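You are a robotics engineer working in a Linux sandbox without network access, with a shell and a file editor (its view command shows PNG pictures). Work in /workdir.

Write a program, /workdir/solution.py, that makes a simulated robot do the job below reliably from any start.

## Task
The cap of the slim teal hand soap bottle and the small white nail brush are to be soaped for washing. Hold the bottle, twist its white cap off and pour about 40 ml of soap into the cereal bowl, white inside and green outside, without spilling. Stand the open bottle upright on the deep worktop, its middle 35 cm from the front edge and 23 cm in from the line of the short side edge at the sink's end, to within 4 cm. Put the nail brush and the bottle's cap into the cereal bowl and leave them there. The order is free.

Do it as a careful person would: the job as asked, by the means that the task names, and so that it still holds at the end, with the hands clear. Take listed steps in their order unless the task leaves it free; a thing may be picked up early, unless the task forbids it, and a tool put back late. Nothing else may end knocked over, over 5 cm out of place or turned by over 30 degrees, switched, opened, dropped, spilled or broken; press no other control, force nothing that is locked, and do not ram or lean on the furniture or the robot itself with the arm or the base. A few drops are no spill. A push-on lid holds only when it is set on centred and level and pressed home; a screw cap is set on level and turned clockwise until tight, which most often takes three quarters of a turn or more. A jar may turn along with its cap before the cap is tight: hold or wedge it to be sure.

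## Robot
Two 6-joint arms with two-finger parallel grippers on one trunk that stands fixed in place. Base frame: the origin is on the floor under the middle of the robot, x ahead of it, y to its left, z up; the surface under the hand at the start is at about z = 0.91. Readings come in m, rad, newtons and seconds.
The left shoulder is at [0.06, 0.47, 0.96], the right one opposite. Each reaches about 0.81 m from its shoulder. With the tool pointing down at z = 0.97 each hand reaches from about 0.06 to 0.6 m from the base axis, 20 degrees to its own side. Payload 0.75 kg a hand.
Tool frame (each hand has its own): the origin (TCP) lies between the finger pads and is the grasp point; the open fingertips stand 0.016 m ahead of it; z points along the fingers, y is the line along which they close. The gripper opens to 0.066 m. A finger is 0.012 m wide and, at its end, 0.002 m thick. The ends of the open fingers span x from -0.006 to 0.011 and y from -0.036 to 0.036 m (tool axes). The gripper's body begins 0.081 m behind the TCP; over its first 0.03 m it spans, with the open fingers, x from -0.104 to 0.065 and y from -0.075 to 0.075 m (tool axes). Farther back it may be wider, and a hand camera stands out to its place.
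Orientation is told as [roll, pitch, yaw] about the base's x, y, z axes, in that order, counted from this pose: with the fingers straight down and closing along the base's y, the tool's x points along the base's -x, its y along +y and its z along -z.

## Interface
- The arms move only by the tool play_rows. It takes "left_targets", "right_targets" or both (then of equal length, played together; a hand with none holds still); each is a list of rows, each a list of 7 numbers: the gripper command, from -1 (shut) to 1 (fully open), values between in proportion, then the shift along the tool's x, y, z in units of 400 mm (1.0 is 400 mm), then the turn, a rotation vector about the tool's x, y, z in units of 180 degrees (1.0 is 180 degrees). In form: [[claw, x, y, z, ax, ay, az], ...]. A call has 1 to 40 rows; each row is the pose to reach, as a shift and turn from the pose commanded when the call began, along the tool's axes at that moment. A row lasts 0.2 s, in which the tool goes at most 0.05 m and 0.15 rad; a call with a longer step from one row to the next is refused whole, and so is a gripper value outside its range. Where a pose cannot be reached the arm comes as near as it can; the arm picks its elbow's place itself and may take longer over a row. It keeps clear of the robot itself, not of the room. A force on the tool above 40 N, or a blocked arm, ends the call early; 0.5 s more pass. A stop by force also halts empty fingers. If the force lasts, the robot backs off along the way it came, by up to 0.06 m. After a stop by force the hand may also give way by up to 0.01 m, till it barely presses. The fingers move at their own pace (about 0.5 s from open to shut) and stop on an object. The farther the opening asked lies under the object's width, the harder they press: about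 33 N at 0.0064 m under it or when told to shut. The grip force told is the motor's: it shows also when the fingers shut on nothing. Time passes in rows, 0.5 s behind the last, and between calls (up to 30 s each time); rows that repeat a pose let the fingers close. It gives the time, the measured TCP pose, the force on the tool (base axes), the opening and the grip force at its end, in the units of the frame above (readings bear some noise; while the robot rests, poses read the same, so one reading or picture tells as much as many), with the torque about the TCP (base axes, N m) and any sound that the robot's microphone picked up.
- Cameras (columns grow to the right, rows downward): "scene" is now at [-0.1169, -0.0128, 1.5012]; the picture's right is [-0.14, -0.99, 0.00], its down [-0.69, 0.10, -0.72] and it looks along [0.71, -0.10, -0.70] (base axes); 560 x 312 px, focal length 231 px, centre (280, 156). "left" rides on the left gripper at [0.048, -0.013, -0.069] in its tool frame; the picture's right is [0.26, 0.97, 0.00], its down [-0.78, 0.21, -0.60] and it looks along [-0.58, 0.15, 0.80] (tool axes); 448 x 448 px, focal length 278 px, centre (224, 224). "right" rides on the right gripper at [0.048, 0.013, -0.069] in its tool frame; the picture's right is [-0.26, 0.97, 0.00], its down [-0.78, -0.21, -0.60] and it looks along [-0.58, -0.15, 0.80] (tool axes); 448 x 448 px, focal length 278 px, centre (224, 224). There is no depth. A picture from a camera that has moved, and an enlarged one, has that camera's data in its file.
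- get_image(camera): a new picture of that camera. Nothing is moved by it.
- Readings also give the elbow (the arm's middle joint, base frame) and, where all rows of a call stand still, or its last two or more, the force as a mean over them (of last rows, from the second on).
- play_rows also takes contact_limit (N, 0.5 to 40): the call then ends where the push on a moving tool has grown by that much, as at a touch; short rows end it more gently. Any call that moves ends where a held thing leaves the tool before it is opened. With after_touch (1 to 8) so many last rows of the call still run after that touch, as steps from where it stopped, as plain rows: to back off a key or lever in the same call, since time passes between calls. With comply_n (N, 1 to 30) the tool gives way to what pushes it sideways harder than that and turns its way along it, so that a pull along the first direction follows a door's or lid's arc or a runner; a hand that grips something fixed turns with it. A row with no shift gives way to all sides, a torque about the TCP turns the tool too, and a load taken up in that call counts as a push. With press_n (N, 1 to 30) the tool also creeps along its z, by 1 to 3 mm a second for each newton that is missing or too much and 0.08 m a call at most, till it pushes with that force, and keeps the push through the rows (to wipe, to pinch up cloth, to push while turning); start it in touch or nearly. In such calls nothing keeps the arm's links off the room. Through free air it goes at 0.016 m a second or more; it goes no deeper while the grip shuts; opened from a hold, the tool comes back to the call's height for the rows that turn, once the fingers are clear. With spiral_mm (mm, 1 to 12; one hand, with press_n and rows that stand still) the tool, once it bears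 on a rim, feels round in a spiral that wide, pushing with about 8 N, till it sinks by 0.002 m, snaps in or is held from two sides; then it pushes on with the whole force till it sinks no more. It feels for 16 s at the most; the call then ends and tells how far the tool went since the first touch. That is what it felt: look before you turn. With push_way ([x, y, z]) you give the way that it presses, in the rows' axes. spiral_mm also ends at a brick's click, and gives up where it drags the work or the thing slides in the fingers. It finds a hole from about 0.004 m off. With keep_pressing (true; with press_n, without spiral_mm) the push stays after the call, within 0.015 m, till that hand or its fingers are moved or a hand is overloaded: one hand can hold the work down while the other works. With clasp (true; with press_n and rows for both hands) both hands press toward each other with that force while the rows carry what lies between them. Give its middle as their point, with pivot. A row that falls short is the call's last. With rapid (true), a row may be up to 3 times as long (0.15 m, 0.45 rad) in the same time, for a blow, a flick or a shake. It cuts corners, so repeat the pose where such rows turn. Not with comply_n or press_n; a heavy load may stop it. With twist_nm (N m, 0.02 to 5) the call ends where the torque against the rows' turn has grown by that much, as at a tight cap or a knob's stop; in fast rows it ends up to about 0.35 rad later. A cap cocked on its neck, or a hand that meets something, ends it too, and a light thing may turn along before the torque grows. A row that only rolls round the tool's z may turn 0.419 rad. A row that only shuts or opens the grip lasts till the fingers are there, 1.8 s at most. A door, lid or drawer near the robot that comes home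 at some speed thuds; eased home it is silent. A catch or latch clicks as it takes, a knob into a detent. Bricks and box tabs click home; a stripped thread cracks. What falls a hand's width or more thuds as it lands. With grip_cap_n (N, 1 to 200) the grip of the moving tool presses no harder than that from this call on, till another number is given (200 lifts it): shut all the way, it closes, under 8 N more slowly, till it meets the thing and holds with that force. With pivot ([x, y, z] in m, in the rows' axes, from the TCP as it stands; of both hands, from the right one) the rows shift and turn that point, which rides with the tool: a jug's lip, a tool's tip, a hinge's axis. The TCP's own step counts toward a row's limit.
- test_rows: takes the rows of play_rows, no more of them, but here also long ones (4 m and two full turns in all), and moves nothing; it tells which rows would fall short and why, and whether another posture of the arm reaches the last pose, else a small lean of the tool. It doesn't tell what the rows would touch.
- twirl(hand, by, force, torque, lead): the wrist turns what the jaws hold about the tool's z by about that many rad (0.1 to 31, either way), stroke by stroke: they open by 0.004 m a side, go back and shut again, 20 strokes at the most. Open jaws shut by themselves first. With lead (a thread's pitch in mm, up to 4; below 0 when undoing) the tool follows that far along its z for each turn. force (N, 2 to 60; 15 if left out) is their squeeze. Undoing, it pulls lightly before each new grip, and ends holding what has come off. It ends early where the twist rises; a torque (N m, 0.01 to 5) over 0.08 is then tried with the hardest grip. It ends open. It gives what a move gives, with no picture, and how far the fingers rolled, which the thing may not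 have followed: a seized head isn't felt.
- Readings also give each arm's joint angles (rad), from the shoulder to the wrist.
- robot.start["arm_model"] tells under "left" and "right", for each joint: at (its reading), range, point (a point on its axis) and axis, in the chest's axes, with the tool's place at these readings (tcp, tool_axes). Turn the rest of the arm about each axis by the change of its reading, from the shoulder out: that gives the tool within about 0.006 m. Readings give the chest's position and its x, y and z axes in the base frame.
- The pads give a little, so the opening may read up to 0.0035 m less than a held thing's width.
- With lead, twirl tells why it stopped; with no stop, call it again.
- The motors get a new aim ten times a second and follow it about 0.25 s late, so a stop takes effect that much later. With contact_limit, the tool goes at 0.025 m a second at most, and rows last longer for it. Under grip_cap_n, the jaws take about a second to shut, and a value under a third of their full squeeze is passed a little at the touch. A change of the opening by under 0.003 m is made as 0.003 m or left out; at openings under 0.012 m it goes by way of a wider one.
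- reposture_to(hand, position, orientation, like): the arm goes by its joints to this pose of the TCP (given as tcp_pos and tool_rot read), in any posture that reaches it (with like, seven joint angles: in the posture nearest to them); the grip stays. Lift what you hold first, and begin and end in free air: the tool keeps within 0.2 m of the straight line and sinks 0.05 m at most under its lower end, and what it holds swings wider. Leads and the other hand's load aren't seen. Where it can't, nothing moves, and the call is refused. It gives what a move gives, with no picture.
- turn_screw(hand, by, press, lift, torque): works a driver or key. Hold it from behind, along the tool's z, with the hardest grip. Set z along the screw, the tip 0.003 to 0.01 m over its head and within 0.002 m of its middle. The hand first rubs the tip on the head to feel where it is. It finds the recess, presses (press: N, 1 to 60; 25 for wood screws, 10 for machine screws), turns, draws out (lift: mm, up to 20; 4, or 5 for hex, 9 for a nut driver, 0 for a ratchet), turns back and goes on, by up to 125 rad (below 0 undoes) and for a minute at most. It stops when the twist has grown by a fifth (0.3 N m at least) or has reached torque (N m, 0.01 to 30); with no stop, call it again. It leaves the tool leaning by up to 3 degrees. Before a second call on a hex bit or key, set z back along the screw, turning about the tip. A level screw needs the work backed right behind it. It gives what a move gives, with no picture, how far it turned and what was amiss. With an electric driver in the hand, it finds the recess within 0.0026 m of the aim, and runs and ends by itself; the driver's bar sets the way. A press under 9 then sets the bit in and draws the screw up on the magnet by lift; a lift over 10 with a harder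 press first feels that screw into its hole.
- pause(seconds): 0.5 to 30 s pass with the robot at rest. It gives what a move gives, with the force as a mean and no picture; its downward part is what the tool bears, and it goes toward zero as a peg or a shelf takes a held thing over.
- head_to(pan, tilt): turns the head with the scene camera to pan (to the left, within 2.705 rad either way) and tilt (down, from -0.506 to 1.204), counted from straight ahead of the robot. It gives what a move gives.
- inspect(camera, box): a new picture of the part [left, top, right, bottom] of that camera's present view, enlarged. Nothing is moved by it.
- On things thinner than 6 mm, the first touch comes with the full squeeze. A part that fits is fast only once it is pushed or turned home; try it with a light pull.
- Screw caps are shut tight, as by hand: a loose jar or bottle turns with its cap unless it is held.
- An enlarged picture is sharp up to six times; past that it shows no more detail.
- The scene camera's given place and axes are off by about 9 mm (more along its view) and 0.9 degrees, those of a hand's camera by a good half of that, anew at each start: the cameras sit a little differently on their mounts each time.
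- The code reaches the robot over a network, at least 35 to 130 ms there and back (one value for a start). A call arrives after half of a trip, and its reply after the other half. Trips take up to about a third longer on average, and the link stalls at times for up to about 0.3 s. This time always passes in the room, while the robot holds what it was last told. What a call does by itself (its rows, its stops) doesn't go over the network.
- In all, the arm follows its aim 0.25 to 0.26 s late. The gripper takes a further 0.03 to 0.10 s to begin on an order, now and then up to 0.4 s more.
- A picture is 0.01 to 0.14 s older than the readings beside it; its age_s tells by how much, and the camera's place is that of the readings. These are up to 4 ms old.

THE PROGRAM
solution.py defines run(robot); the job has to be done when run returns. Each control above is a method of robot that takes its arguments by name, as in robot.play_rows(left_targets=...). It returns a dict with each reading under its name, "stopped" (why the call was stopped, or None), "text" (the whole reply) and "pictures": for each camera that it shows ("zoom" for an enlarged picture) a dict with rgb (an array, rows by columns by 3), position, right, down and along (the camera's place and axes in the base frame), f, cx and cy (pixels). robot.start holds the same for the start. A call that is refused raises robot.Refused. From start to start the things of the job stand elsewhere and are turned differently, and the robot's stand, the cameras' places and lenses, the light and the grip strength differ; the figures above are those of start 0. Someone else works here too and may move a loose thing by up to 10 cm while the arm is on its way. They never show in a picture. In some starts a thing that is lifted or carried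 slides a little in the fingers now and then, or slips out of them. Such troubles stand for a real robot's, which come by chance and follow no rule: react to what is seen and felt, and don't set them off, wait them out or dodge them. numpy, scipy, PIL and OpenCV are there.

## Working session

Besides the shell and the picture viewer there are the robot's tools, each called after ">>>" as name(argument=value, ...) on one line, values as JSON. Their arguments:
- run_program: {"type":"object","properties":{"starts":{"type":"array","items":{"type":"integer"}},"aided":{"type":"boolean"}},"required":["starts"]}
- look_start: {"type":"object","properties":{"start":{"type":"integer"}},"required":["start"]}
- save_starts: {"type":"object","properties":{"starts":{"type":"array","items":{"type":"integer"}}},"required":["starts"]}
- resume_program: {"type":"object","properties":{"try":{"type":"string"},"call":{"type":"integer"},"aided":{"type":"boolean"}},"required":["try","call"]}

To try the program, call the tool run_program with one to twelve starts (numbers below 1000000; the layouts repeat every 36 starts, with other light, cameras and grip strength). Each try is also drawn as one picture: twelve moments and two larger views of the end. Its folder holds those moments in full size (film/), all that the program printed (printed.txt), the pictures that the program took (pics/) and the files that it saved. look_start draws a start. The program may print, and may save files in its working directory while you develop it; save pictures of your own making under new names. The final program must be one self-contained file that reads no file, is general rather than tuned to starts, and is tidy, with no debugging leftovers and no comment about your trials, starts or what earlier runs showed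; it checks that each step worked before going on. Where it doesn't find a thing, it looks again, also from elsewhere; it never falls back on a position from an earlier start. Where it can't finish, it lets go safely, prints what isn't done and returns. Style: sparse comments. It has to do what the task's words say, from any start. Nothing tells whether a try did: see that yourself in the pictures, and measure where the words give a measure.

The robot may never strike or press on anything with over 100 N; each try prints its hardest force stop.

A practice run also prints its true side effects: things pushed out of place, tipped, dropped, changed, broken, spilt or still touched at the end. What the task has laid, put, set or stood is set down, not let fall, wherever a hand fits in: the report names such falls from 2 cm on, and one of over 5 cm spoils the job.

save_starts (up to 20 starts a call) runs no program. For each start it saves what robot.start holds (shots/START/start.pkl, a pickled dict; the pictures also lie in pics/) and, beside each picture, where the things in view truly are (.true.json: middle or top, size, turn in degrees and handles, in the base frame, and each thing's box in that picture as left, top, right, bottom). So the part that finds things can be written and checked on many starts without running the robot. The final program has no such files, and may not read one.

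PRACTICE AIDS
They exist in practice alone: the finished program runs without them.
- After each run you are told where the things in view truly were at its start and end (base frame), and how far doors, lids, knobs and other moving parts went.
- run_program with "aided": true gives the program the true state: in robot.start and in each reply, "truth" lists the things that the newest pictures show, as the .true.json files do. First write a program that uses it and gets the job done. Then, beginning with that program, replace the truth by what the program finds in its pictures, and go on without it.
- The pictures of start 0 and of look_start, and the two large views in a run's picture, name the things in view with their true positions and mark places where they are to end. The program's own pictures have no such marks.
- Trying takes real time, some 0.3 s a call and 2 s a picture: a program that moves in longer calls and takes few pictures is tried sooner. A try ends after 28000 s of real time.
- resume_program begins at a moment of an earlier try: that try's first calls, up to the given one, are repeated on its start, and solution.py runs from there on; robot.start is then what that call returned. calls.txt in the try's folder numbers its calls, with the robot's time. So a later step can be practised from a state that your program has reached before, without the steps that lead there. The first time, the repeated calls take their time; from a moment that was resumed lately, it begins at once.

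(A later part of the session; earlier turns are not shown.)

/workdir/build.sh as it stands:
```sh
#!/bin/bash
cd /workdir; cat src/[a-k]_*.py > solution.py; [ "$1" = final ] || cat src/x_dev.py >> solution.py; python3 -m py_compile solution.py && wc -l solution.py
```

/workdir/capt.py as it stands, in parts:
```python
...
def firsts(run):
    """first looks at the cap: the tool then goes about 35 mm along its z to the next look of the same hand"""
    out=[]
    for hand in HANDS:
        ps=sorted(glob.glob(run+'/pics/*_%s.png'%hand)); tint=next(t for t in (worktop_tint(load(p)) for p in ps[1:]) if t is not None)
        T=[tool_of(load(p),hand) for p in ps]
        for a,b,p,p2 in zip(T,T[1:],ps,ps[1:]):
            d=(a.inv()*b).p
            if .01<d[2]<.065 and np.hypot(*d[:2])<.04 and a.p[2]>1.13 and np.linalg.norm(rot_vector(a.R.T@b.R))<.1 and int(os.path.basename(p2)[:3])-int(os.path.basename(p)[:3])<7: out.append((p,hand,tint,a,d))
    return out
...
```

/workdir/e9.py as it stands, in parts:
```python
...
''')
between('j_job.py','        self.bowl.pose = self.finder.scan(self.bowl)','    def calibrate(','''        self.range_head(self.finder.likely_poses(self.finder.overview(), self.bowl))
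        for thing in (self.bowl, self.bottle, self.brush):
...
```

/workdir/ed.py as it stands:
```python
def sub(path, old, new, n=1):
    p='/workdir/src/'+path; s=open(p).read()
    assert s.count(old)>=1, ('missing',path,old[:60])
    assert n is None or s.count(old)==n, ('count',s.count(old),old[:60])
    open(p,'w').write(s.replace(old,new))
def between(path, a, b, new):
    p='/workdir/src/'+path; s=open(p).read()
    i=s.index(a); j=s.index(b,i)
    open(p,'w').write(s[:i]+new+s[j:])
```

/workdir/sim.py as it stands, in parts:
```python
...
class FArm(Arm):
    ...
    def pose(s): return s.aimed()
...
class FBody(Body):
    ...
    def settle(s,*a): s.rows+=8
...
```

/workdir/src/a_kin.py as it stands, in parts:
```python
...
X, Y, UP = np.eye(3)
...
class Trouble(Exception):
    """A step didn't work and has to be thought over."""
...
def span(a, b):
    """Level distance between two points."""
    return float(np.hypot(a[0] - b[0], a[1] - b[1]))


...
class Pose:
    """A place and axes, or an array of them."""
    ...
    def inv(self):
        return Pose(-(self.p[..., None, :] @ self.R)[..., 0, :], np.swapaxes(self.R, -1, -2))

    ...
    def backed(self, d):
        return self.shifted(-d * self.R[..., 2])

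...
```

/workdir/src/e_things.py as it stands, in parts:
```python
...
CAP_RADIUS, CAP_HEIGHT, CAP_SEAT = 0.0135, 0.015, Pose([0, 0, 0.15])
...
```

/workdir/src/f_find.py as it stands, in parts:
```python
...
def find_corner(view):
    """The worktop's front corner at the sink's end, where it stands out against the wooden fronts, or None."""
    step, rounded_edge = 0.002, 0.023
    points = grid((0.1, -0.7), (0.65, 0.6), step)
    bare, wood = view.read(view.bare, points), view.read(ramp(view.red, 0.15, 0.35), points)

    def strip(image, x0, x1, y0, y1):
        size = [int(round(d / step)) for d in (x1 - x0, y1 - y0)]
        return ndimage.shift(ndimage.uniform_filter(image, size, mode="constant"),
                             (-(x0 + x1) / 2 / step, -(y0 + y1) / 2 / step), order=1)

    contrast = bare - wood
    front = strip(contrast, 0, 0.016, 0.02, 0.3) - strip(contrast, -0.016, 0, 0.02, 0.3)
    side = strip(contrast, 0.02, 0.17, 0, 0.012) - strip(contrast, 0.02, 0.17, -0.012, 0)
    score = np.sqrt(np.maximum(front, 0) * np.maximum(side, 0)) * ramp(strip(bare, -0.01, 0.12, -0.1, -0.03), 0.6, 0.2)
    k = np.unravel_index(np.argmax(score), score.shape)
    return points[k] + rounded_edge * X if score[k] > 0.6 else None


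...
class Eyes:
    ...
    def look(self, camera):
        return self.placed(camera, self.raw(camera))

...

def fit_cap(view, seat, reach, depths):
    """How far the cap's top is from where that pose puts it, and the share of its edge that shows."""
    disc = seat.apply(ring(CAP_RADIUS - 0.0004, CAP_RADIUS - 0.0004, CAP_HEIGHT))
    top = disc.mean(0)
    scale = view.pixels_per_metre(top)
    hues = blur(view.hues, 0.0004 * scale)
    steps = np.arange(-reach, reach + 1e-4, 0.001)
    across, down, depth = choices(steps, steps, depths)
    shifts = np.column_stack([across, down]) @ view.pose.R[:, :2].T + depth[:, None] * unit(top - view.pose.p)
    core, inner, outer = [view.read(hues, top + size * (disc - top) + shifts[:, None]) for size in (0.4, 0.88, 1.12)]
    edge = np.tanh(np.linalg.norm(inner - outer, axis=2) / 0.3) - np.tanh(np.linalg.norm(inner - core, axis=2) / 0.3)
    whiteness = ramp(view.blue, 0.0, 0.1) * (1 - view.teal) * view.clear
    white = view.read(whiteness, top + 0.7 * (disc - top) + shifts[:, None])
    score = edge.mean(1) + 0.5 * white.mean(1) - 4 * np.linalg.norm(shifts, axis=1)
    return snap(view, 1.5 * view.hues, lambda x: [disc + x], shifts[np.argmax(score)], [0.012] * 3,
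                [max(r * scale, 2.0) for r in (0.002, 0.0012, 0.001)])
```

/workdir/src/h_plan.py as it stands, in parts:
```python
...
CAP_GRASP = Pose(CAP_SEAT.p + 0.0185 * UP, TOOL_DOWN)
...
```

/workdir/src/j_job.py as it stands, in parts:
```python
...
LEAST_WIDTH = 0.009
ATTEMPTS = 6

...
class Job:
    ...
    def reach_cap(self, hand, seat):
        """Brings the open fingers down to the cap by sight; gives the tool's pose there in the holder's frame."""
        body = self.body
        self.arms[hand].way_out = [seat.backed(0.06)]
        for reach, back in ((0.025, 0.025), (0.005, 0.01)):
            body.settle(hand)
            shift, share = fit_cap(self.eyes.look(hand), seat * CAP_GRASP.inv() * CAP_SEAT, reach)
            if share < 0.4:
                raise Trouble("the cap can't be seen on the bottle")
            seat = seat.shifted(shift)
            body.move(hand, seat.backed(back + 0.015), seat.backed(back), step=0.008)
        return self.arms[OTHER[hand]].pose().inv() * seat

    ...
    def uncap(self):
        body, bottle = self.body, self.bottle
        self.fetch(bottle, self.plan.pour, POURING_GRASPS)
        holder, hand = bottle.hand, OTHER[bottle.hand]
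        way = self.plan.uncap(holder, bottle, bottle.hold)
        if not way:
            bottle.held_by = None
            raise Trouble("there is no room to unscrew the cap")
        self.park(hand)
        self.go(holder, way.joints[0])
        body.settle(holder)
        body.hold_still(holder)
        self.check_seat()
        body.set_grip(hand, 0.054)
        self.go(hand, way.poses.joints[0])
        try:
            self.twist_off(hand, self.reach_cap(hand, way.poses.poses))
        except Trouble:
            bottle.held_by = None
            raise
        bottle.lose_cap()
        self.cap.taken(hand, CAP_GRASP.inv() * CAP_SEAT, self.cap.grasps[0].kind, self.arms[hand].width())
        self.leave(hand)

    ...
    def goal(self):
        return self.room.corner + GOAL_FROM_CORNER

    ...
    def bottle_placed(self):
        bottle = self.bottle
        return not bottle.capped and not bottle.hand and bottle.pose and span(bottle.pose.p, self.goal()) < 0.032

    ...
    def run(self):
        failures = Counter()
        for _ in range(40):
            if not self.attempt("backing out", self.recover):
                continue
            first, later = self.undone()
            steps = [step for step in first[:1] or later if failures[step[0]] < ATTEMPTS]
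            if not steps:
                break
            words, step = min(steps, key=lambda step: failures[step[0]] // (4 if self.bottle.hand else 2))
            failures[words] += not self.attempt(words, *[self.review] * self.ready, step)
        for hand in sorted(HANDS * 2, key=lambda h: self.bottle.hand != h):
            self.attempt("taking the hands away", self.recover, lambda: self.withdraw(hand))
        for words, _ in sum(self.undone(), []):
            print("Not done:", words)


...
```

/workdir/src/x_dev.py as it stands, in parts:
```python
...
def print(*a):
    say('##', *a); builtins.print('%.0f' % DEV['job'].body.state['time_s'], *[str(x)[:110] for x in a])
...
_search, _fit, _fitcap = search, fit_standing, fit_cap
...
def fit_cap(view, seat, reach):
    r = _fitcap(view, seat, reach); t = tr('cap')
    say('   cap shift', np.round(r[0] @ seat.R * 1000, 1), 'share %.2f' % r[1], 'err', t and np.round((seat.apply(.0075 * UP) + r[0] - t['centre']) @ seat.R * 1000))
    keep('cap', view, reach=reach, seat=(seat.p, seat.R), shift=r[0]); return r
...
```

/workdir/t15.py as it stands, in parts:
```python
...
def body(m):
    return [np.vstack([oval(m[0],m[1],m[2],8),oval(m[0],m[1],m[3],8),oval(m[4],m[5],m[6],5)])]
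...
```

```bash
cd /workdir; export OMP_NUM_THREADS=1; A="(0.025,np.arange(-0.01,0.061,0.01))" python3 capt.py 038 039 036 034 035 033 032 031 030 > /tmp/c1.txt;  A="(0.025,(-.01,0,.01))" python3 capt.py 038 039 036 034 035 033 032 031 030 > /tmp/c0.txt; wc -l /tmp/c1.txt; diff <(cut -d' ' -f1- /tmp/c0.txt | sed 's/ [0-9.]*s$//') <(sed 's/ [0-9.]*s$//' /tmp/c1.txt) | grep '^[<>]'; python3 - <<'EOF'
import re,numpy as np
z=[float(re.findall(r'-?\d+\.',l.split('ran')[1])[2]) for l in open('/tmp/c0.txt')]
print(np.sort(z)[[0,1,2,-6,-5,-4,-3,-2,-1]])
EOF
```

```text
24 /tmp/c1.txt
< t30 106 ran [ 3. -4. -2.] fit [-6. -2.  7.] 1.00
> t30 106 ran [ 3. -4. -2.] fit [-6. -2.  8.] 1.00
[-10. -10.  -6.  -0.   2.   3.   4.   4.   4.]Traceback (most recent call last):
  File "/workdir/capt.py", line 22, in <module>
    for p,hand,tint,tool,d in firsts(run):
                              ~~~~~~^^^^^
  File "/workdir/capt.py", line 14, in firsts
    ps=sorted(glob.glob(run+'/pics/*_%s.png'%hand)); tint=next(t for t in (worktop_tint(load(p)) for p in ps[1:]) if t is not None)
                                                          ~~~~^^^^^^^^^^^^^^^^^^^^^^^^^^^^^^^^^^^^^^^^^^^^^^^^^^^^^^^^^^^^^^^^^^^^^
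StopIteration
Traceback (most recent call last):
  File "/workdir/capt.py", line 22, in <module>
    for p,hand,tint,tool,d in firsts(run):
                              ~~~~~~^^^^^
  File "/workdir/capt.py", line 14, in firsts
    ps=sorted(glob.glob(run+'/pics/*_%s.png'%hand)); tint=next(t for t in (worktop_tint(load(p)) for p in ps[1:]) if t is not None)
                                                          ~~~~^^^^^^^^^^^^^^^^^^^^^^^^^^^^^^^^^^^^^^^^^^^^^^^^^^^^^^^^^^^^^^^^^^^^^
StopIteration
```

```bash
cd /workdir; export OMP_NUM_THREADS=1; sed -i 's/if t is not None)$/if t is not None) if len(ps)>6 else None/; s/        T=\[tool_of/        if tint is None: continue\n        T=[tool_of/' capt.py; sed -i 's/tint=next(t for t in (worktop_tint(load(p)) for p in ps\[1:\]) if t is not None) if len(ps)>6 else None/tint=next((t for t in (worktop_tint(load(p)) for p in ps[1:]) if t is not None),None)/' capt.py
A="(0.025,np.arange(-0.01,0.061,0.01))" python3 capt.py 038 039 036 034 035 033 032 031 030 > /tmp/c1.txt &  A="(0.025,(-.01,0,.01))" python3 capt.py 038 039 036 034 035 033 032 031 030 > /tmp/c0.txt; wait; wc -l /tmp/c1.txt; diff <(sed 's/ [0-9.]*s$//' /tmp/c0.txt) <(sed 's/ [0-9.]*s$//' /tmp/c1.txt) | grep '^[<>]'; python3 - <<'EOF'
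import re,numpy as np
z=[float(re.findall(r'-?\d+\.',l.split('ran')[1])[2]) for l in open('/tmp/c0.txt')]
print(np.sort(z)[[0,1,2,-6,-5,-4,-3,-2,-1]])
EOF
```

```text
98 /tmp/c1.txt
< t30 106 ran [ 3. -4. -2.] fit [-6. -2.  7.] 1.00
> t30 106 ran [ 3. -4. -2.] fit [-6. -2.  8.] 1.00
< t64 106 ran [ 3. -2. 15.] fit [ 3. 26. -9.] 0.73
< t64 184 ran [-1. -5. 14.] fit [ 3. -2. 11.] 1.00
> t64 106 ran [ 3. -2. 15.] fit [-7. -5. 50.] 1.00
> t64 184 ran [-1. -5. 14.] fit [-4. -4. 27.] 1.00
< t64 098 ran [ 4. -9.  1.] fit [ 0. -8. 11.] 1.00
> t64 098 ran [ 4. -9.  1.] fit [ 0. -8. 12.] 1.00
< t90 152 ran [ -0. -14.   1.] fit [-10. -10.   9.] 1.00
< 108 100 ran [-5. -8.  3.] fit [-15.  -6.   6.] 1.00
> t90 152 ran [ -0. -14.   1.] fit [-10. -10.  11.] 1.00
> 108 100 ran [-5. -8.  3.] fit [-15.  -6.   7.] 1.00
[-14. -10. -10.   5.   6.   7.   8.  14.  15.]
```

```bash
cd /workdir; export OMP_NUM_THREADS=1; cat > /tmp/e.py <<'EOF'
from ed import *
sub('j_job.py', '''        body = self.body
        self.arms[hand].way_out = [seat.backed(0.06)]
        for reach, back in ((0.025, 0.025), (0.005, 0.01)):
            body.settle(hand)
            shift, share = fit_cap(self.eyes.look(hand), seat * CAP_GRASP.inv() * CAP_SEAT, reach)
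            if share < 0.4:
                raise Trouble("the cap can't be seen on the bottle")
''', '''        body, bottle = self.body, self.bottle
        self.arms[hand].way_out = [seat.backed(0.06)]
        for reach, depths, back in ((0.025, np.linspace(-0.01, 0.06, 8), 0.025), (0.005, (-0.002, 0.0, 0.002), 0.01)):
            body.settle(hand)
            shift, share = fit_cap(self.eyes.look(hand), seat * CAP_GRASP.inv() * CAP_SEAT, reach, depths)
            if share < 0.4:
                raise Trouble("the cap can't be seen on the bottle")
            sunk = shift @ seat.R[:, 2]
            if sunk > 0.018:
                bottle.hold = bottle.hold * Pose(-sunk * UP)
                raise Trouble("the bottle has slid in the fingers")
''')
sub('j_job.py','ATTEMPTS = 6','ATTEMPTS = 9')
sub('j_job.py','for _ in range(40):','for _ in range(50):')
EOF
PYTHONPATH=. python3 /tmp/e.py; grep -n "fit_cap\|corner" src/x_dev.py; grep -h -i "corner" runs/03[2345]_*/dev.txt | cut -c1-150 | head -50
```

```text
60:_search, _fit, _fitcap = search, fit_standing, fit_cap
72:def fit_cap(view, seat, reach):
107:def true_corner():
110:    say('   errors corner', np.round((self.room.corner - true_corner())[:2] * 1000), *[t.name + ' ' + err(t, t.pose) for t in (self.bowl, self.bottle, self.brush)], 'head', np.round(self.eyes.mount['scene'].p * 1000, 1))
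138:        builtins.print('END %.0f s, poured %.1f' % (job.body.state['time_s'], job.poured), 'off goal %.0f' % (1000 * span(np.array(tr('bottle')['centre']), true_corner() + GOAL_FROM_CORNER)) if tr('bottle') else '')
[ 14   5.8]    errors corner [17. -4.] bowl err [14. -5.] yaw 0 bottle err [12. -8.] yaw 0 nail brush err [16. -7.] yaw -0 head [ 2.   0.6 10.9]
[ 49  65.2]    errors corner [4. 2.] bowl err [1. 1.] yaw 0 bottle err [-1. -2.] yaw 0 nail brush err [ 3. -1.] yaw -0 head [-4.   9.3  1.4]
[ 14   5.3]    errors corner [ 5. -4.] bowl err [ 4. -5.] yaw 0 bottle err [ 2. -5.] yaw 3 nail brush err [ 5. -6.] yaw 3 head [-0. -0. -0.]
[ 49  60.9]    errors corner [3. 1.] bowl err [ 3. -0.] yaw 0 bottle err [0. 0.] yaw 3 nail brush err [ 3. -1.] yaw 3 head [-5.   1.4 -1.5]
[ 14   5.5]    errors corner [-7.  0.] bowl err [-11.  -1.] yaw 0 bottle err [-13.  -1.] yaw 0 nail brush err [-12.   1.] yaw 6 head [-0.6  0.5  5.2]
[ 49  62.1]    errors corner [-0.  1.] bowl err [-5.  0.] yaw 0 bottle err [-7. -0.] yaw 0 nail brush err [-5.  2.] yaw 6 head [-1.3 -4.2 10.2]
[ 14   5.7]    errors corner [-3.  0.] bowl err [-2.  0.] yaw 0 bottle err [-6. -0.] yaw 1 nail brush err [-2.  1.] yaw -0 head [ 0.   0.9 -8.7]
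[ 49  62.8]    errors corner [ 3. -3.] bowl err [ 4. -3.] yaw 0 bottle err [ 0. -3.] yaw 1 nail brush err [ 4. -2.] yaw -0 head [ 3.1 -3.2 -4.3]
[ 14   5.7]    errors corner [9. 4.] bowl err [5. 5.] yaw 0 bottle err [3. 4.] yaw -1 nail brush err [6. 5.] yaw -0 head [-0.1 -0.  -0.6]
[ 49  63.7]    errors corner [ 8. -1.] bowl err [ 4. -0.] yaw 0 bottle err [ 1. -1.] yaw -1 nail brush err [5. 0.] yaw -0 head [ 4.5  0.8 -1.5]
[ 14   5.4]    errors corner [ 7. -2.] bowl err [ 7. -1.] yaw 0 bottle err [ 3. -1.] yaw 3 nail brush err [ 6. -1.] yaw 0 head [ 0.  -0.2 -4.2]
[ 49  63.4]    errors corner [4. 0.] bowl err [4. 1.] yaw 0 bottle err [1. 1.] yaw 3 nail brush err [4. 1.] yaw 0 head [-2.1  1.6 -6.1]
[ 14   7.2]    errors corner [-13.   2.] bowl err [-14.   2.] yaw 0 bottle err [-17.   2.] yaw -2 nail brush err [-14.   1.] yaw -0 head [-1.7  0.1 -8
[ 49  68.7]    errors corner [-5. -1.] bowl err [-7. -1.] yaw 0 bottle err [-9. -1.] yaw -2 nail brush err [-6. -2.] yaw -0 head [ 1.5 -5.2 -2.7]
[ 16   5.7]    errors corner [11. -2.] bowl err [10. -3.] yaw 0 bottle  nail brush err [12. -4.] yaw -2 head [ 2.  -1.   8.3]
[ 48  54.5]    errors corner [ 9. -2.] bowl err [ 8. -3.] yaw 0 bottle  nail brush err [10. -3.] yaw -2 head [1.6 0.5 6.7]
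[ 14   6.0]    errors corner [-3.  2.] bowl err [-7.  2.] yaw 0 bottle err [-10.   4.] yaw 5 nail brush err [-8.  3.] yaw -4 head [1.9 0.7 7.3]
[ 49  67.2]    errors corner [0. 2.] bowl err [-3.  2.] yaw 0 bottle err [-7.  4.] yaw 5 nail brush err [-5.  3.] yaw -4 head [ 1.5 -1.7  9.8]
[ 14   5.6]    errors corner [ 9. -2.] bowl err [ 5. -3.] yaw 0 bottle err [ 2. -3.] yaw -1 nail brush err [ 6. -3.] yaw -0 head [-2.4 -0.5 -8.9]
[ 49  63.0]    errors corner [4. 1.] bowl err [-0.  0.] yaw 0 bottle err [-3.  1.] yaw -1 nail brush err [ 1. -0.] yaw -0 head [ -5.6   3.  -12.7]
[ 14   6.1]    errors corner [ 11. -16.] bowl err [  8. -16.] yaw 0 bottle err [  5. -16.] yaw 0 nail brush err [  7. -17.] yaw -0 head [ 6.2  1.9 21.
[ 49  69.1]    errors corner [6. 2.] bowl err [3. 2.] yaw 0 bottle err [-0.  2.] yaw 0 nail brush err [2. 1.] yaw -0 head [-11.5   5.6  17.6]
[ 14   6.1]    errors corner [  1. -16.] bowl err [ -1. -15.] yaw 0 bottle err [ -4. -15.] yaw -1 nail brush err [ -1. -15.] yaw 0 head [ 0.  -0.   0.
[ 49  66.0]    errors corner [ 8. -3.] bowl err [ 6. -1.] yaw 0 bottle err [ 3. -2.] yaw -1 nail brush err [ 7. -1.] yaw 0 head [-13.4  -5.1   5.7]
[ 14   5.4]    errors corner [ 7. -2.] bowl err [ 7. -1.] yaw 0 bottle err [ 3. -1.] yaw 3 nail brush err [ 6. -1.] yaw -0 head [ 0.  -0.2 -4.2]
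[ 49  64.1]    errors corner [ 5. -0.] bowl err [4. 1.] yaw 0 bottle err [1. 1.] yaw 3 nail brush err [4. 1.] yaw -0 head [-1.8  1.4 -5.9]
[ 14   5.8]    errors corner [-5.  0.] bowl err [-9.  0.] yaw 0 bottle err [-12.  -1.] yaw -3 nail brush err [-9.  0.] yaw 1 head [ 0.  -0.  -2.5]
[ 49  65.9]    errors corner [ 3. -1.] bowl err [-1. -1.] yaw 0 bottle err [-3. -2.] yaw -3 nail brush err [-1. -1.] yaw 1 head [ 1.4 -5.8  3.7]
[ 14   6.9]    errors corner [-7.  0.] bowl err [-12.   0.] yaw 0 bottle err [-15.   0.] yaw 1 nail brush err [-12.   1.] yaw 1 head [-1.1 -0.6 -5.4]
[ 49  67.8]    errors corner [ 1. -1.] bowl err [-4. -1.] yaw 0 bottle err [-8. -1.] yaw 1 nail brush err [-5. -1.] yaw 1 head [ 0.3 -5.8  0.1]
[ 14   5.8]    errors corner [3. 8.] bowl err [-0.  8.] yaw 0 bottle err [-4.  7.] yaw -4 nail brush err [-1.  7.] yaw 6 head [ 0.1 -0.1  1. ]
[ 49  65.5]    errors corner [3. 0.] bowl err [-0. -0.] yaw 0 bottle err [-4. -1.] yaw -4 nail brush err [-1. -0.] yaw 6 head [7.7 0.  0.8]
[ 14   5.6]    errors corner [1. 8.] bowl err [-3.  6.] yaw 0 bottle err [-6.  7.] yaw 1 nail brush err [-3.  6.] yaw -1 head [0.4 0.2 1.6]
[ 49  67.1]    errors corner [4. 1.] bowl err [-1. -0.] yaw 0 bottle err [-4.  0.] yaw 1 nail brush err [-1. -0.] yaw -1 head [ 7.1 -1.7  3.5]
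[ 14   5.8]    errors corner [ 5. -6.] bowl err [ 3. -6.] yaw 0 bottle err [-1. -5.] yaw -3 nail brush err [ 3. -7.] yaw 2 head [1.1 0.2 6. ]
[ 49  63.4]    errors corner [ 9. -1.] bowl err [ 7. -1.] yaw 0 bottle err [ 3. -0.] yaw -3 nail brush err [ 7. -3.] yaw 2 head [-3.8 -2.2  8.7]
[ 14   5.4]    errors corner [  5. -10.] bowl err [  4. -11.] yaw 0 bottle err [  2. -12.] yaw 0 nail brush err [  6. -12.] yaw 1 head [ 6.7 -3.9 27.3
[ 46  55.5]    errors corner [ 1. -1.] bowl err [ 0. -3.] yaw 0 bottle err [-2. -3.] yaw 0 nail brush err [ 1. -4.] yaw 1 head [-1.9 -1.  24.2]
[ 14   5.5]    errors corner [7. 2.] bowl err [6. 3.] yaw 0 bottle err [4. 1.] yaw -2 nail brush err [7. 2.] yaw -1 head [-1.4 -0.6 -9.2]
[ 49  62.5]    errors corner [ 6. -0.] bowl err [5. 1.] yaw 0 bottle err [ 3. -1.] yaw -2 nail brush err [ 5. -0.] yaw -1 head [  0.8   0.3 -10.3]
[ 14   6.2]    errors corner [-1.  0.] bowl err [-3. -1.] yaw 0 bottle err [-5. -1.] yaw -2 nail brush err [-4. -1.] yaw -0 head [0.3 0.1 1.5]
[ 49  65.8]    errors corner [2. 3.] bowl err [-0.  2.] yaw 0 bottle err [-2.  2.] yaw -2 nail brush err [-0.  2.] yaw -0 head [-2.3 -2.1  3.9]
[ 14   5.7]    errors corner [7. 2.] bowl err [4. 2.] yaw 0 bottle err [-0.  2.] yaw 0 nail brush err [4. 1.] yaw 0 head [-1.5 -0.7 -6.7]
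[ 49  63.4]    errors corner [ 2. -0.] bowl err [-1. -1.] yaw 0 bottle err [-5. -1.] yaw 0 nail brush err [-1. -1.] yaw 0 head [  0.9   2.7 -10.4]
[ 14   5.8]    errors corner [ 3. -4.] bowl err [ 1. -4.] yaw 0 bottle err [-1. -4.] yaw 5 nail brush err [ 2. -5.] yaw 0 head [2.  0.2 6. ]
[ 49  64.1]    errors corner [ 5. -1.] bowl err [ 3. -0.] yaw 0 bottle err [ 1. -1.] yaw 5 nail brush err [ 4. -2.] yaw 0 head [-1.2 -1.1  7.3]
[ 14   5.9]    errors corner [ 3. 12.] bowl err [ 4. 11.] yaw 0 bottle err [ 1. 11.] yaw 1 nail brush err [ 5. 12.] yaw -0 head [  0.2   2.  -18.2]
[ 49  65.1]    errors corner [ 3. -1.] bowl err [ 3. -2.] yaw 0 bottle err [ 1. -2.] yaw 1 nail brush err [ 5. -0.] yaw -0 head [ 13.    2.  -18.2]
[ 14   5.9]    errors corner [3. 4.] bowl err [0. 3.] yaw 0 bottle err [-3.  3.] yaw 1 nail brush err [0. 2.] yaw 0 head [1.3 0.5 6.6]
[ 49  64.5]    errors corner [2. 2.] bowl err [-1.  1.] yaw 0 bottle err [-4.  1.] yaw 1 nail brush err [-1.  1.] yaw 0 head [3.1 1.3 5.8]
```

```bash
cd /workdir; export OMP_NUM_THREADS=1; sed -n 58,84p src/x_dev.py; cat > /tmp/e.py <<'EOF'
from ed import *
sub('f_find.py','step, rounded_edge = 0.002, 0.023','step, rounded_edge = 0.002, 0.02')
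sub('j_job.py','span(bottle.pose.p, self.goal()) < 0.032','span(bottle.pose.p, self.goal()) < 0.03')
sub('x_dev.py','def fit_cap(view, seat, reach):','def fit_cap(view, seat, reach, depths):')
sub('x_dev.py','_fitcap(view, seat, reach)','_fitcap(view, seat, reach, depths)')
EOF
PYTHONPATH=. python3 /tmp/e.py; ./build.sh final; python3 /tmp/u.py; python3 sim.py 0,107 0,5,11,17,22,26,29,34 | cut -c1-4 | sort | uniq -c; ./build.sh
```

```text
    setattr(cls, name, g)
for n in ('prepare', 'pick', 'put_down', 'uncap', 'pour', 'stand_bottle', 'sink', 'check_result'): wrapped(Job, n)
_search, _fit, _fitcap = search, fit_standing, fit_cap
def search(*a):
    r = _search(*a); DEV['score'] = r[0]; return r
def fit_standing(*a):
    r = _fit(*a); DEV['share'], DEV['fit'] = r[1], r[0]; return r
def keep(kind, view, **k):
    DEV['log'].append(dict(kind=kind, n=DEV['n'], rgb=view.rgb.astype(np.uint8), f=view.f, centre=view.centre, pose=(view.pose.p, view.pose.R), close=view.close,
                           tint=view.tint, arms=view.arms, truth=dict(DEV['truth']), **k))
_grade = View.grade
def grade(self, tint, arms=()):
    self.tint, self.arms = tint, arms; return _grade(self, tint, arms)
View.grade = grade
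def fit_cap(view, seat, reach):
    r = _fitcap(view, seat, reach); t = tr('cap')
    say('   cap shift', np.round(r[0] @ seat.R * 1000, 1), 'share %.2f' % r[1], 'err', t and np.round((seat.apply(.0075 * UP) + r[0] - t['centre']) @ seat.R * 1000))
    keep('cap', view, reach=reach, seat=(seat.p, seat.R), shift=r[0]); return r
def _spot(self, r, view, thing, near, reach, least=0):
    e = err(thing, DEV['fit']); t = tr(thing.name)
    if view.close or not r or (t and span(r.p, t['centre']) > 0.012) or span(r.p, near) > 0.015:
        say('   spot' if reach else '   respot', thing.name, 'hand' if view.close else 'head', 'OK' if r else 'no', 'score %.2f share %.2f' % (DEV['score'], DEV['share']), 'shift', np.round((DEV['fit'].p - near)[:2] * 1000), e)
        keep('spot', view, thing=thing.name, near=near, reach=reach, fit=(DEV['fit'].p, DEV['fit'].R), ok=bool(r), capped=DEV['job'].bottle.capped)
    if LEVEL and view.close and r and reach and thing.name == 'bottle' and thing.capped and not DEV.get('before'):
        DEV['before'] = level_shot(DEV['job'], min(HANDS, key=lambda h: np.linalg.norm(DEV['job'].arms[h].pose().p - view.pose.p)), view, r, 'before')
wrapped(Finder, 'spot', _spot)
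wrapped(Finder, 'respot', lambda self, r, view, thing: _spot(self, r, view, thing, thing.pose.p, 0))
2126 solution.py
unused arg marked view
unused arg marked pose
longest 120
2105 print(f"Trouble in {words}: {trouble}")
2122 print("Not done:", words)
     10 ok  
      6 warn
2269 solution.py
```

>>> run_program(starts=[64,152,113,115,153,151], aided=true)

```text
start 64: the program ran to its end; ended at 304 s after 216 calls; force stops 0; side effects: none; picture: runs/041_start64/film.png
truly, at the start (base frame, m): hand soap bottle middle [0.564, 0.207, 0.991], turned 88.0 degrees; cereal bowl middle [0.401, 0.006, 0.944], turned -66.0 degrees; deep worktop top [0.69, 0.57, 0.91], turned -90.0 degrees; nail brush middle [0.405, 0.274, 0.929], turned 118.0 degrees; lid middle [0.564, 0.207, 1.068], turned 88.0 degrees; scrubbing brush middle [0.42, 0.593, 0.952], turned -90.0 degrees; cucumber end middle [0.625, 0.385, 0.933], turned -90.0 degrees; carrot top middle [0.65, 0.34, 0.933], turned -90.0 degrees
truly, at the end (base frame, m): hand soap bottle middle [0.652, 0.147, 0.991], turned 177.0 degrees; cereal bowl middle [0.401, 0.006, 0.944], turned -66.0 degrees; deep worktop top [0.69, 0.57, 0.91], turned -90.0 degrees; nail brush middle [0.404, -0.007, 0.936], turned -163.0 degrees; scrubbing brush middle [0.42, 0.593, 0.952], turned -90.0 degrees; mug middle [0.42, 0.732, 0.957], turned -90.0 degrees; potato middle [0.635, 0.485, 0.939], turned -70.0 degrees; cucumber end middle [0.625, 0.385, 0.933], turned -90.0 degrees; carrot top middle [0.65, 0.34, 0.933], turned -90.0 degrees; plastic board middle [0.68, 0.41, 0.915], turned -90.0 degrees
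truly, parts that move: cutlery drawer slides from 0 (shut) to 420 (open) mm: 0 at the start, 0 to 0 on the way, 0 at the end; kettle lid turns from 0 (shut) to 82 (open) degrees: -0 at the start, -0 to -0 on the way, -0 at the end; towel drawer slides from 0 (shut) to 420 (open) mm: 0 at the start, 0 to 0 on the way, 0 at the end
END 296 s, poured 42.1 off goal 4

start 152: the program ran to its end; ended at 423 s after 344 calls; force stops 0; side effects: none; picture: runs/041_start152/film.png
truly, at the start (base frame, m): hand soap bottle middle [0.556, 0.16, 0.991], turned -149.0 degrees; cereal bowl middle [0.334, -0.014, 0.944], turned 143.0 degrees; deep worktop top [0.64, 0.52, 0.91], turned -90.0 degrees; nail brush middle [0.351, 0.185, 0.929], turned -72.0 degrees; lid middle [0.556, 0.16, 1.068], turned -149.0 degrees; cucumber end middle [0.575, 0.335, 0.933], turned -90.0 degrees; scrubbing brush middle [0.37, 0.543, 0.952], turned -90.0 degrees; carrot top middle [0.6, 0.29, 0.933], turned -90.0 degrees
truly, at the end (base frame, m): hand soap bottle middle [0.603, 0.1, 0.991], turned 161.0 degrees; cereal bowl middle [0.334, -0.014, 0.944], turned 143.0 degrees; deep worktop top [0.64, 0.52, 0.91], turned -90.0 degrees; nail brush middle [0.331, -0.023, 0.952], turned -112.0 degrees; scrubbing brush middle [0.37, 0.543, 0.952], turned -90.0 degrees; mug middle [0.37, 0.682, 0.957], turned -90.0 degrees; potato middle [0.585, 0.435, 0.939], turned -70.0 degrees; cucumber end middle [0.575, 0.335, 0.933], turned -90.0 degrees; carrot top middle [0.6, 0.29, 0.933], turned -90.0 degrees; spoon middle [0.605, 0.547, 0.919], turned -10.0 degrees; plastic board middle [0.63, 0.36, 0.915], turned -90.0 degrees; potato middle [0.66, 0.415, 0.939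], turned -20.0 degrees; mug middle [0.37, 0.832, 0.957], turned -90.0 degrees; squeezed lime half middle [0.65, 0.325, 0.932], turned -90.0 degrees; side plate middle [0.613, 0.69, 0.92], turned -90.0 degrees
truly, parts that move: cutlery drawer slides from 0 (shut) to 420 (open) mm: 0 at the start, 0 to 0 on the way, 0 at the end; kettle lid turns from 0 (shut) to 82 (open) degrees: -0 at the start, -0 to -0 on the way, -0 at the end; kettle switch turns from 0 (shut) to 14 (open) degrees: 0 at the start, 0 to 0 on the way, 0 at the end; towel drawer slides from 0 (shut) to 420 (open) mm: 0 at the start, 0 to 0 on the way, 0 at the end
100 Trouble in unscrewing the cap: the bottle has slid in the fingers
154 Trouble in unscrewing the cap: the bottle has slid in the fingers
END 416 s, poured 40.2 off goal 3

start 113: the program ran to its end; ended at 344 s after 270 calls; force stops 0; side effects: none; picture: runs/041_start113/film.png
truly, at the start (base frame, m): hand soap bottle middle [0.603, -0.164, 0.991], turned -166.0 degrees; cereal bowl middle [0.457, -0.259, 0.944], turned 172.0 degrees; deep worktop top [0.69, 0.27, 0.91], turned -90.0 degrees; nail brush middle [0.487, 0.063, 0.929], turned 29.0 degrees; lid middle [0.603, -0.164, 1.068], turned -166.0 degrees; mug middle [0.42, 0.432, 0.957], turned -90.0 degrees; mug middle [0.42, 0.582, 0.957], turned -90.0 degrees; scrubbing brush middle [0.42, 0.293, 0.952], turned -90.0 degrees; tumbler middle [0.42, 0.75, 0.956], turned -90.0 degrees; side plate middle [0.663, 0.44, 0.92], turned -90.0 degrees
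truly, at the end (base frame, m): hand soap bottle middle [0.644, -0.143, 0.991], turned 165.0 degrees; cereal bowl middle [0.457, -0.259, 0.944], turned 172.0 degrees; deep worktop top [0.69, 0.27, 0.91], turned -90.0 degrees; nail brush middle [0.447, -0.281, 0.942], turned 155.0 degrees; lid middle [0.466, -0.257, 0.925], turned 128.0 degrees; mug middle [0.42, 0.432, 0.957], turned -90.0 degrees; mug middle [0.42, 0.582, 0.957], turned -90.0 degrees; scrubbing brush middle [0.42, 0.293, 0.952], turned -90.0 degrees; tumbler middle [0.42, 0.75, 0.956], turned -90.0 degrees; side plate middle [0.663, 0.44, 0.92], turned -90.0 degrees
truly, parts that move: soap pump slides from 0 (shut) to 13 (open) mm: -0 at the start, -0 to -0 on the way, -0 at the end; wide utensil drawer slides from 0 (shut) to 420 (open) mm: 0 at the start, 0 to 0 on the way, 0 at the end; kettle lid turns from 0 (shut) to 82 (open) degrees: -0 at the start, -0 to -0 on the way, -0 at the end; cutlery drawer slides from 0 (shut) to 420 (open) mm: 0 at the start, 0 to 0 on the way, 0 at the end
END 343 s, poured 41.1 off goal 9

start 115: the program ran to its end; ended at 389 s after 304 calls; force stops 0; side effects: none; picture: runs/041_start115/film.png
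truly, at the start (base frame, m): hand soap bottle middle [0.603, -0.003, 0.991], turned 128.0 degrees; cereal bowl middle [0.407, -0.131, 0.944], turned 61.0 degrees; deep worktop top [0.69, 0.37, 0.91], turned -90.0 degrees; nail brush middle [0.401, 0.132, 0.929], turned -46.0 degrees; lid middle [0.603, -0.003, 1.068], turned 128.0 degrees; scrubbing brush middle [0.42, 0.393, 0.952], turned -90.0 degrees; cucumber end middle [0.625, 0.185, 0.933], turned -90.0 degrees
truly, at the end (base frame, m): hand soap bottle middle [0.652, -0.049, 0.991], turned -117.0 degrees; cereal bowl middle [0.407, -0.131, 0.944], turned 61.0 degrees; deep worktop top [0.69, 0.37, 0.91], turned -90.0 degrees; nail brush middle [0.407, -0.132, 0.952], turned 66.0 degrees; lid middle [0.395, -0.131, 0.925], turned 52.0 degrees; mug middle [0.42, 0.532, 0.957], turned -90.0 degrees; scrubbing brush middle [0.42, 0.393, 0.952], turned -90.0 degrees; mug middle [0.42, 0.682, 0.957], turned -90.0 degrees; potato middle [0.635, 0.285, 0.939], turned -70.0 degrees; side plate middle [0.663, 0.54, 0.92], turned -90.0 degrees
truly, parts that move: cutlery drawer slides from 0 (shut) to 420 (open) mm: 0 at the start, 0 to 0 on the way, 0 at the end; kettle lid turns from 0 (shut) to 82 (open) degrees: -0 at the start, -0 to -0 on the way, -0 at the end
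END 381 s, poured 43.5 off goal 2

start 153: the program ran to its end; ended at 346 s after 276 calls; force stops 0; side effects: none; picture: runs/041_start153/film.png
truly, at the start (base frame, m): hand soap bottle middle [0.53, 0.05, 0.991], turned 35.0 degrees; cereal bowl middle [0.364, -0.121, 0.944], turned -72.0 degrees; deep worktop top [0.64, 0.42, 0.91], turned -90.0 degrees; nail brush middle [0.431, 0.138, 0.929], turned -169.0 degrees; lid middle [0.53, 0.05, 1.068], turned 35.0 degrees; scrubbing brush middle [0.37, 0.443, 0.952], turned -90.0 degrees; cucumber end middle [0.575, 0.235, 0.933], turned -90.0 degrees; carrot top middle [0.6, 0.19, 0.933], turned -90.0 degrees
truly, at the end (base frame, m): hand soap bottle middle [0.598, 0.001, 0.991], turned 59.0 degrees; cereal bowl middle [0.364, -0.121, 0.944], turned -72.0 degrees; deep worktop top [0.64, 0.42, 0.91], turned -90.0 degrees; nail brush middle [0.373, -0.121, 0.951], turned 134.0 degrees; scrubbing brush middle [0.37, 0.443, 0.952], turned -90.0 degrees; mug middle [0.37, 0.582, 0.957], turned -90.0 degrees; mug middle [0.37, 0.732, 0.957], turned -90.0 degrees; potato middle [0.585, 0.335, 0.939], turned -70.0 degrees; spoon middle [0.605, 0.447, 0.919], turned -10.0 degrees; side plate middle [0.613, 0.59, 0.92], turned -90.0 degrees; cucumber end middle [0.575, 0.235, 0.933], turned -90.0 degrees; potato middle [0.66, 0.315, 0.939], turned -20.0 degrees; plastic board middle [0.63, 0.26, 0.915], turned -90.0 degrees
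truly, parts that move: cutlery drawer slides from 0 (shut) to 420 (open) mm: 0 at the start, 0 to 0 on the way, 0 at the end; kettle lid turns from 0 (shut) to 82 (open) degrees: -0 at the start, -0 to -0 on the way, -0 at the end; towel drawer slides from 0 (shut) to 420 (open) mm: 0 at the start, 0 to 0 on the way, 0 at the end
END 337 s, poured 40.9 off goal 2

start 151: the program ran to its end; ended at 512 s after 412 calls; force stops 0; side effects: none; picture: runs/041_start151/film.png
truly, at the start (base frame, m): hand soap bottle middle [0.603, -0.003, 0.991], turned 128.0 degrees; cereal bowl middle [0.407, -0.131, 0.944], turned 61.0 degrees; deep worktop top [0.69, 0.37, 0.91], turned -90.0 degrees; nail brush middle [0.401, 0.132, 0.929], turned -46.0 degrees; lid middle [0.603, -0.003, 1.068], turned 128.0 degrees; scrubbing brush middle [0.42, 0.393, 0.952], turned -90.0 degrees; cucumber end middle [0.625, 0.185, 0.933], turned -90.0 degrees
truly, at the end (base frame, m): hand soap bottle middle [0.653, -0.053, 0.991], turned -121.0 degrees; cereal bowl middle [0.407, -0.131, 0.944], turned 61.0 degrees; deep worktop top [0.69, 0.37, 0.91], turned -90.0 degrees; nail brush middle [0.403, -0.145, 0.945], turned -25.0 degrees; mug middle [0.42, 0.532, 0.957], turned -90.0 degrees; scrubbing brush middle [0.42, 0.393, 0.952], turned -90.0 degrees; mug middle [0.42, 0.682, 0.957], turned -90.0 degrees; potato middle [0.635, 0.285, 0.939], turned -70.0 degrees; side plate middle [0.663, 0.54, 0.92], turned -90.0 degrees
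truly, parts that move: cutlery drawer slides from 0 (shut) to 420 (open) mm: 0 at the start, 0 to 0 on the way, 0 at the end; kettle lid turns from 0 (shut) to 82 (open) degrees: -0 at the start, -0 to -0 on the way, -0 at the end
303 Trouble in standing the bottle in its place: the bottle has slid in the fingers
406 Trouble in putting the nail brush in the bowl: the nail brush has been moved
END 504 s, poured 44.5 off goal 4
```

```bash
cd /workdir; grep -v "spot" runs/041_start152/dev.txt | sed -n 3,42p | cut -c1-190; ./build.sh final; python3 /tmp/u.py; cp solution.py old/final042.py
```

```text
[ 25  22.4]    zero left [-0.7 -0.1 -0.1  2.4 -0.   3. ] mount [-7.1 -2.  -2.2]
[ 39  43.5]    zero right [ 0.6 -0.  -0.  -2.3 -0.  -3.3] mount [3.4 4.2 1. ]
[ 49  64.1]    errors corner [ 2. -4.] bowl err [ 2. -3.] yaw 0 bottle err [-1. -4.] yaw 1 nail brush err [ 2. -4.] yaw 0 head [-0.3 -1.8  0. ]
[ 52  64.1] > uncap
[ 53  64.1] > pick bottle left 
[ 57  69.9]    grip left 0.066 0.0659 lag [ 1. -1.  3.]
[ 75  77.1]    strayed bottle None
[ 78  80.9]    grip left 0.0 0.028 lag [ 2. -1.  0.]
[ 79  82.7]    width left bottle 0.028 -> 0.027
[ 81  90.1]    held bottle off (tool axes) [39. -1. 13.] tilt true/own 21 23 w 0.027
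[ 86  93.4]    seat [35. -0. 18.] deg -5 sure 0.14
[ 87  94.7]    grip right 0.054 0.0541 lag [-3.  2.  1.]
[ 90  99.7]    cap shift [ -1.3  -4.6 -33.6] share 1.00 err [-4. -4.  5.]
[ 90  99.7] ## Trouble in unscrewing the cap: the bottle has slid in the fingers
[ 92 100.7]    held bottle off (tool axes) [ 7. -1.  3.] tilt true/own 21 23 w 0.027
[ 93 100.7] > uncap
[ 93 100.7] > put_down bottle 0.91
[ 97 109.7]    seat [6. 0. 6.] deg -2 sure 0.75
[ 98 112.5]    down 16.0 lag [-0.9 -1.3  2. ]
[ 99 113.4]    down 8.0 lag [-0.3 -1.3  2.2]
[100 114.4]    down 0.0 lag [ 0.  -1.6  7.1]
[101 115.3]    down -8.0 lag [-0.1 -2.3 14.9]
[102 116.5]    grip left 0.066 0.0659 lag [-0. -2.  4.]
[104 118.4]    left bottle [0.559, -0.043, 0.991] yaw 112.0 tilt 0 meant [ 0.557 -0.039  0.91 ]
[104 118.4]    MOVED cap [0.558, -0.037, 1.134] -> [0.559, -0.043, 1.068] yaw 112.0 112.0 tilt 0
[104 118.4] > pick bottle left 
[107 123.3]    grip left 0.066 0.0659 lag [2. 1. 2.]
[131 137.7]    grip left 0.0 0.0283 lag [-1. -2. -0.]
[136 145.5]    held bottle off (tool axes) [50. -0. 27.] tilt true/own 29 34 w 0.0277
[136 145.5]    seat [48. -0. 27.] deg -5 sure 0.13
[137 146.6]    grip right 0.054 0.0541 lag [-2. -3.  2.]
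[142 153.8]    cap shift [ -7.4   2.9 -50.4] share 1.00 err [-3. -2.  4.]
[142 153.8] ## Trouble in unscrewing the cap: the bottle has slid in the fingers
[144 154.8]    held bottle off (tool axes) [ 0. -0. 14.] tilt true/own 29 34 w 0.0277
[145 154.8] > uncap
[145 154.8] > put_down bottle 0.90
[154 167.2]    seat [-1.  0. 18.] deg -8 sure 0.79
[155 170.0]    down 16.0 lag [-0.3  1.4  7. ]
[156 171.0]    down 8.0 lag [-0.2  1.4  6.5]
[157 172.0]    down -0.0 lag [-0.1  1.7  6.2]
2126 solution.py
unused arg marked view
unused arg marked pose
longest 120
2105 print(f"Trouble in {words}: {trouble}")
2122 print("Not done:", words)
```

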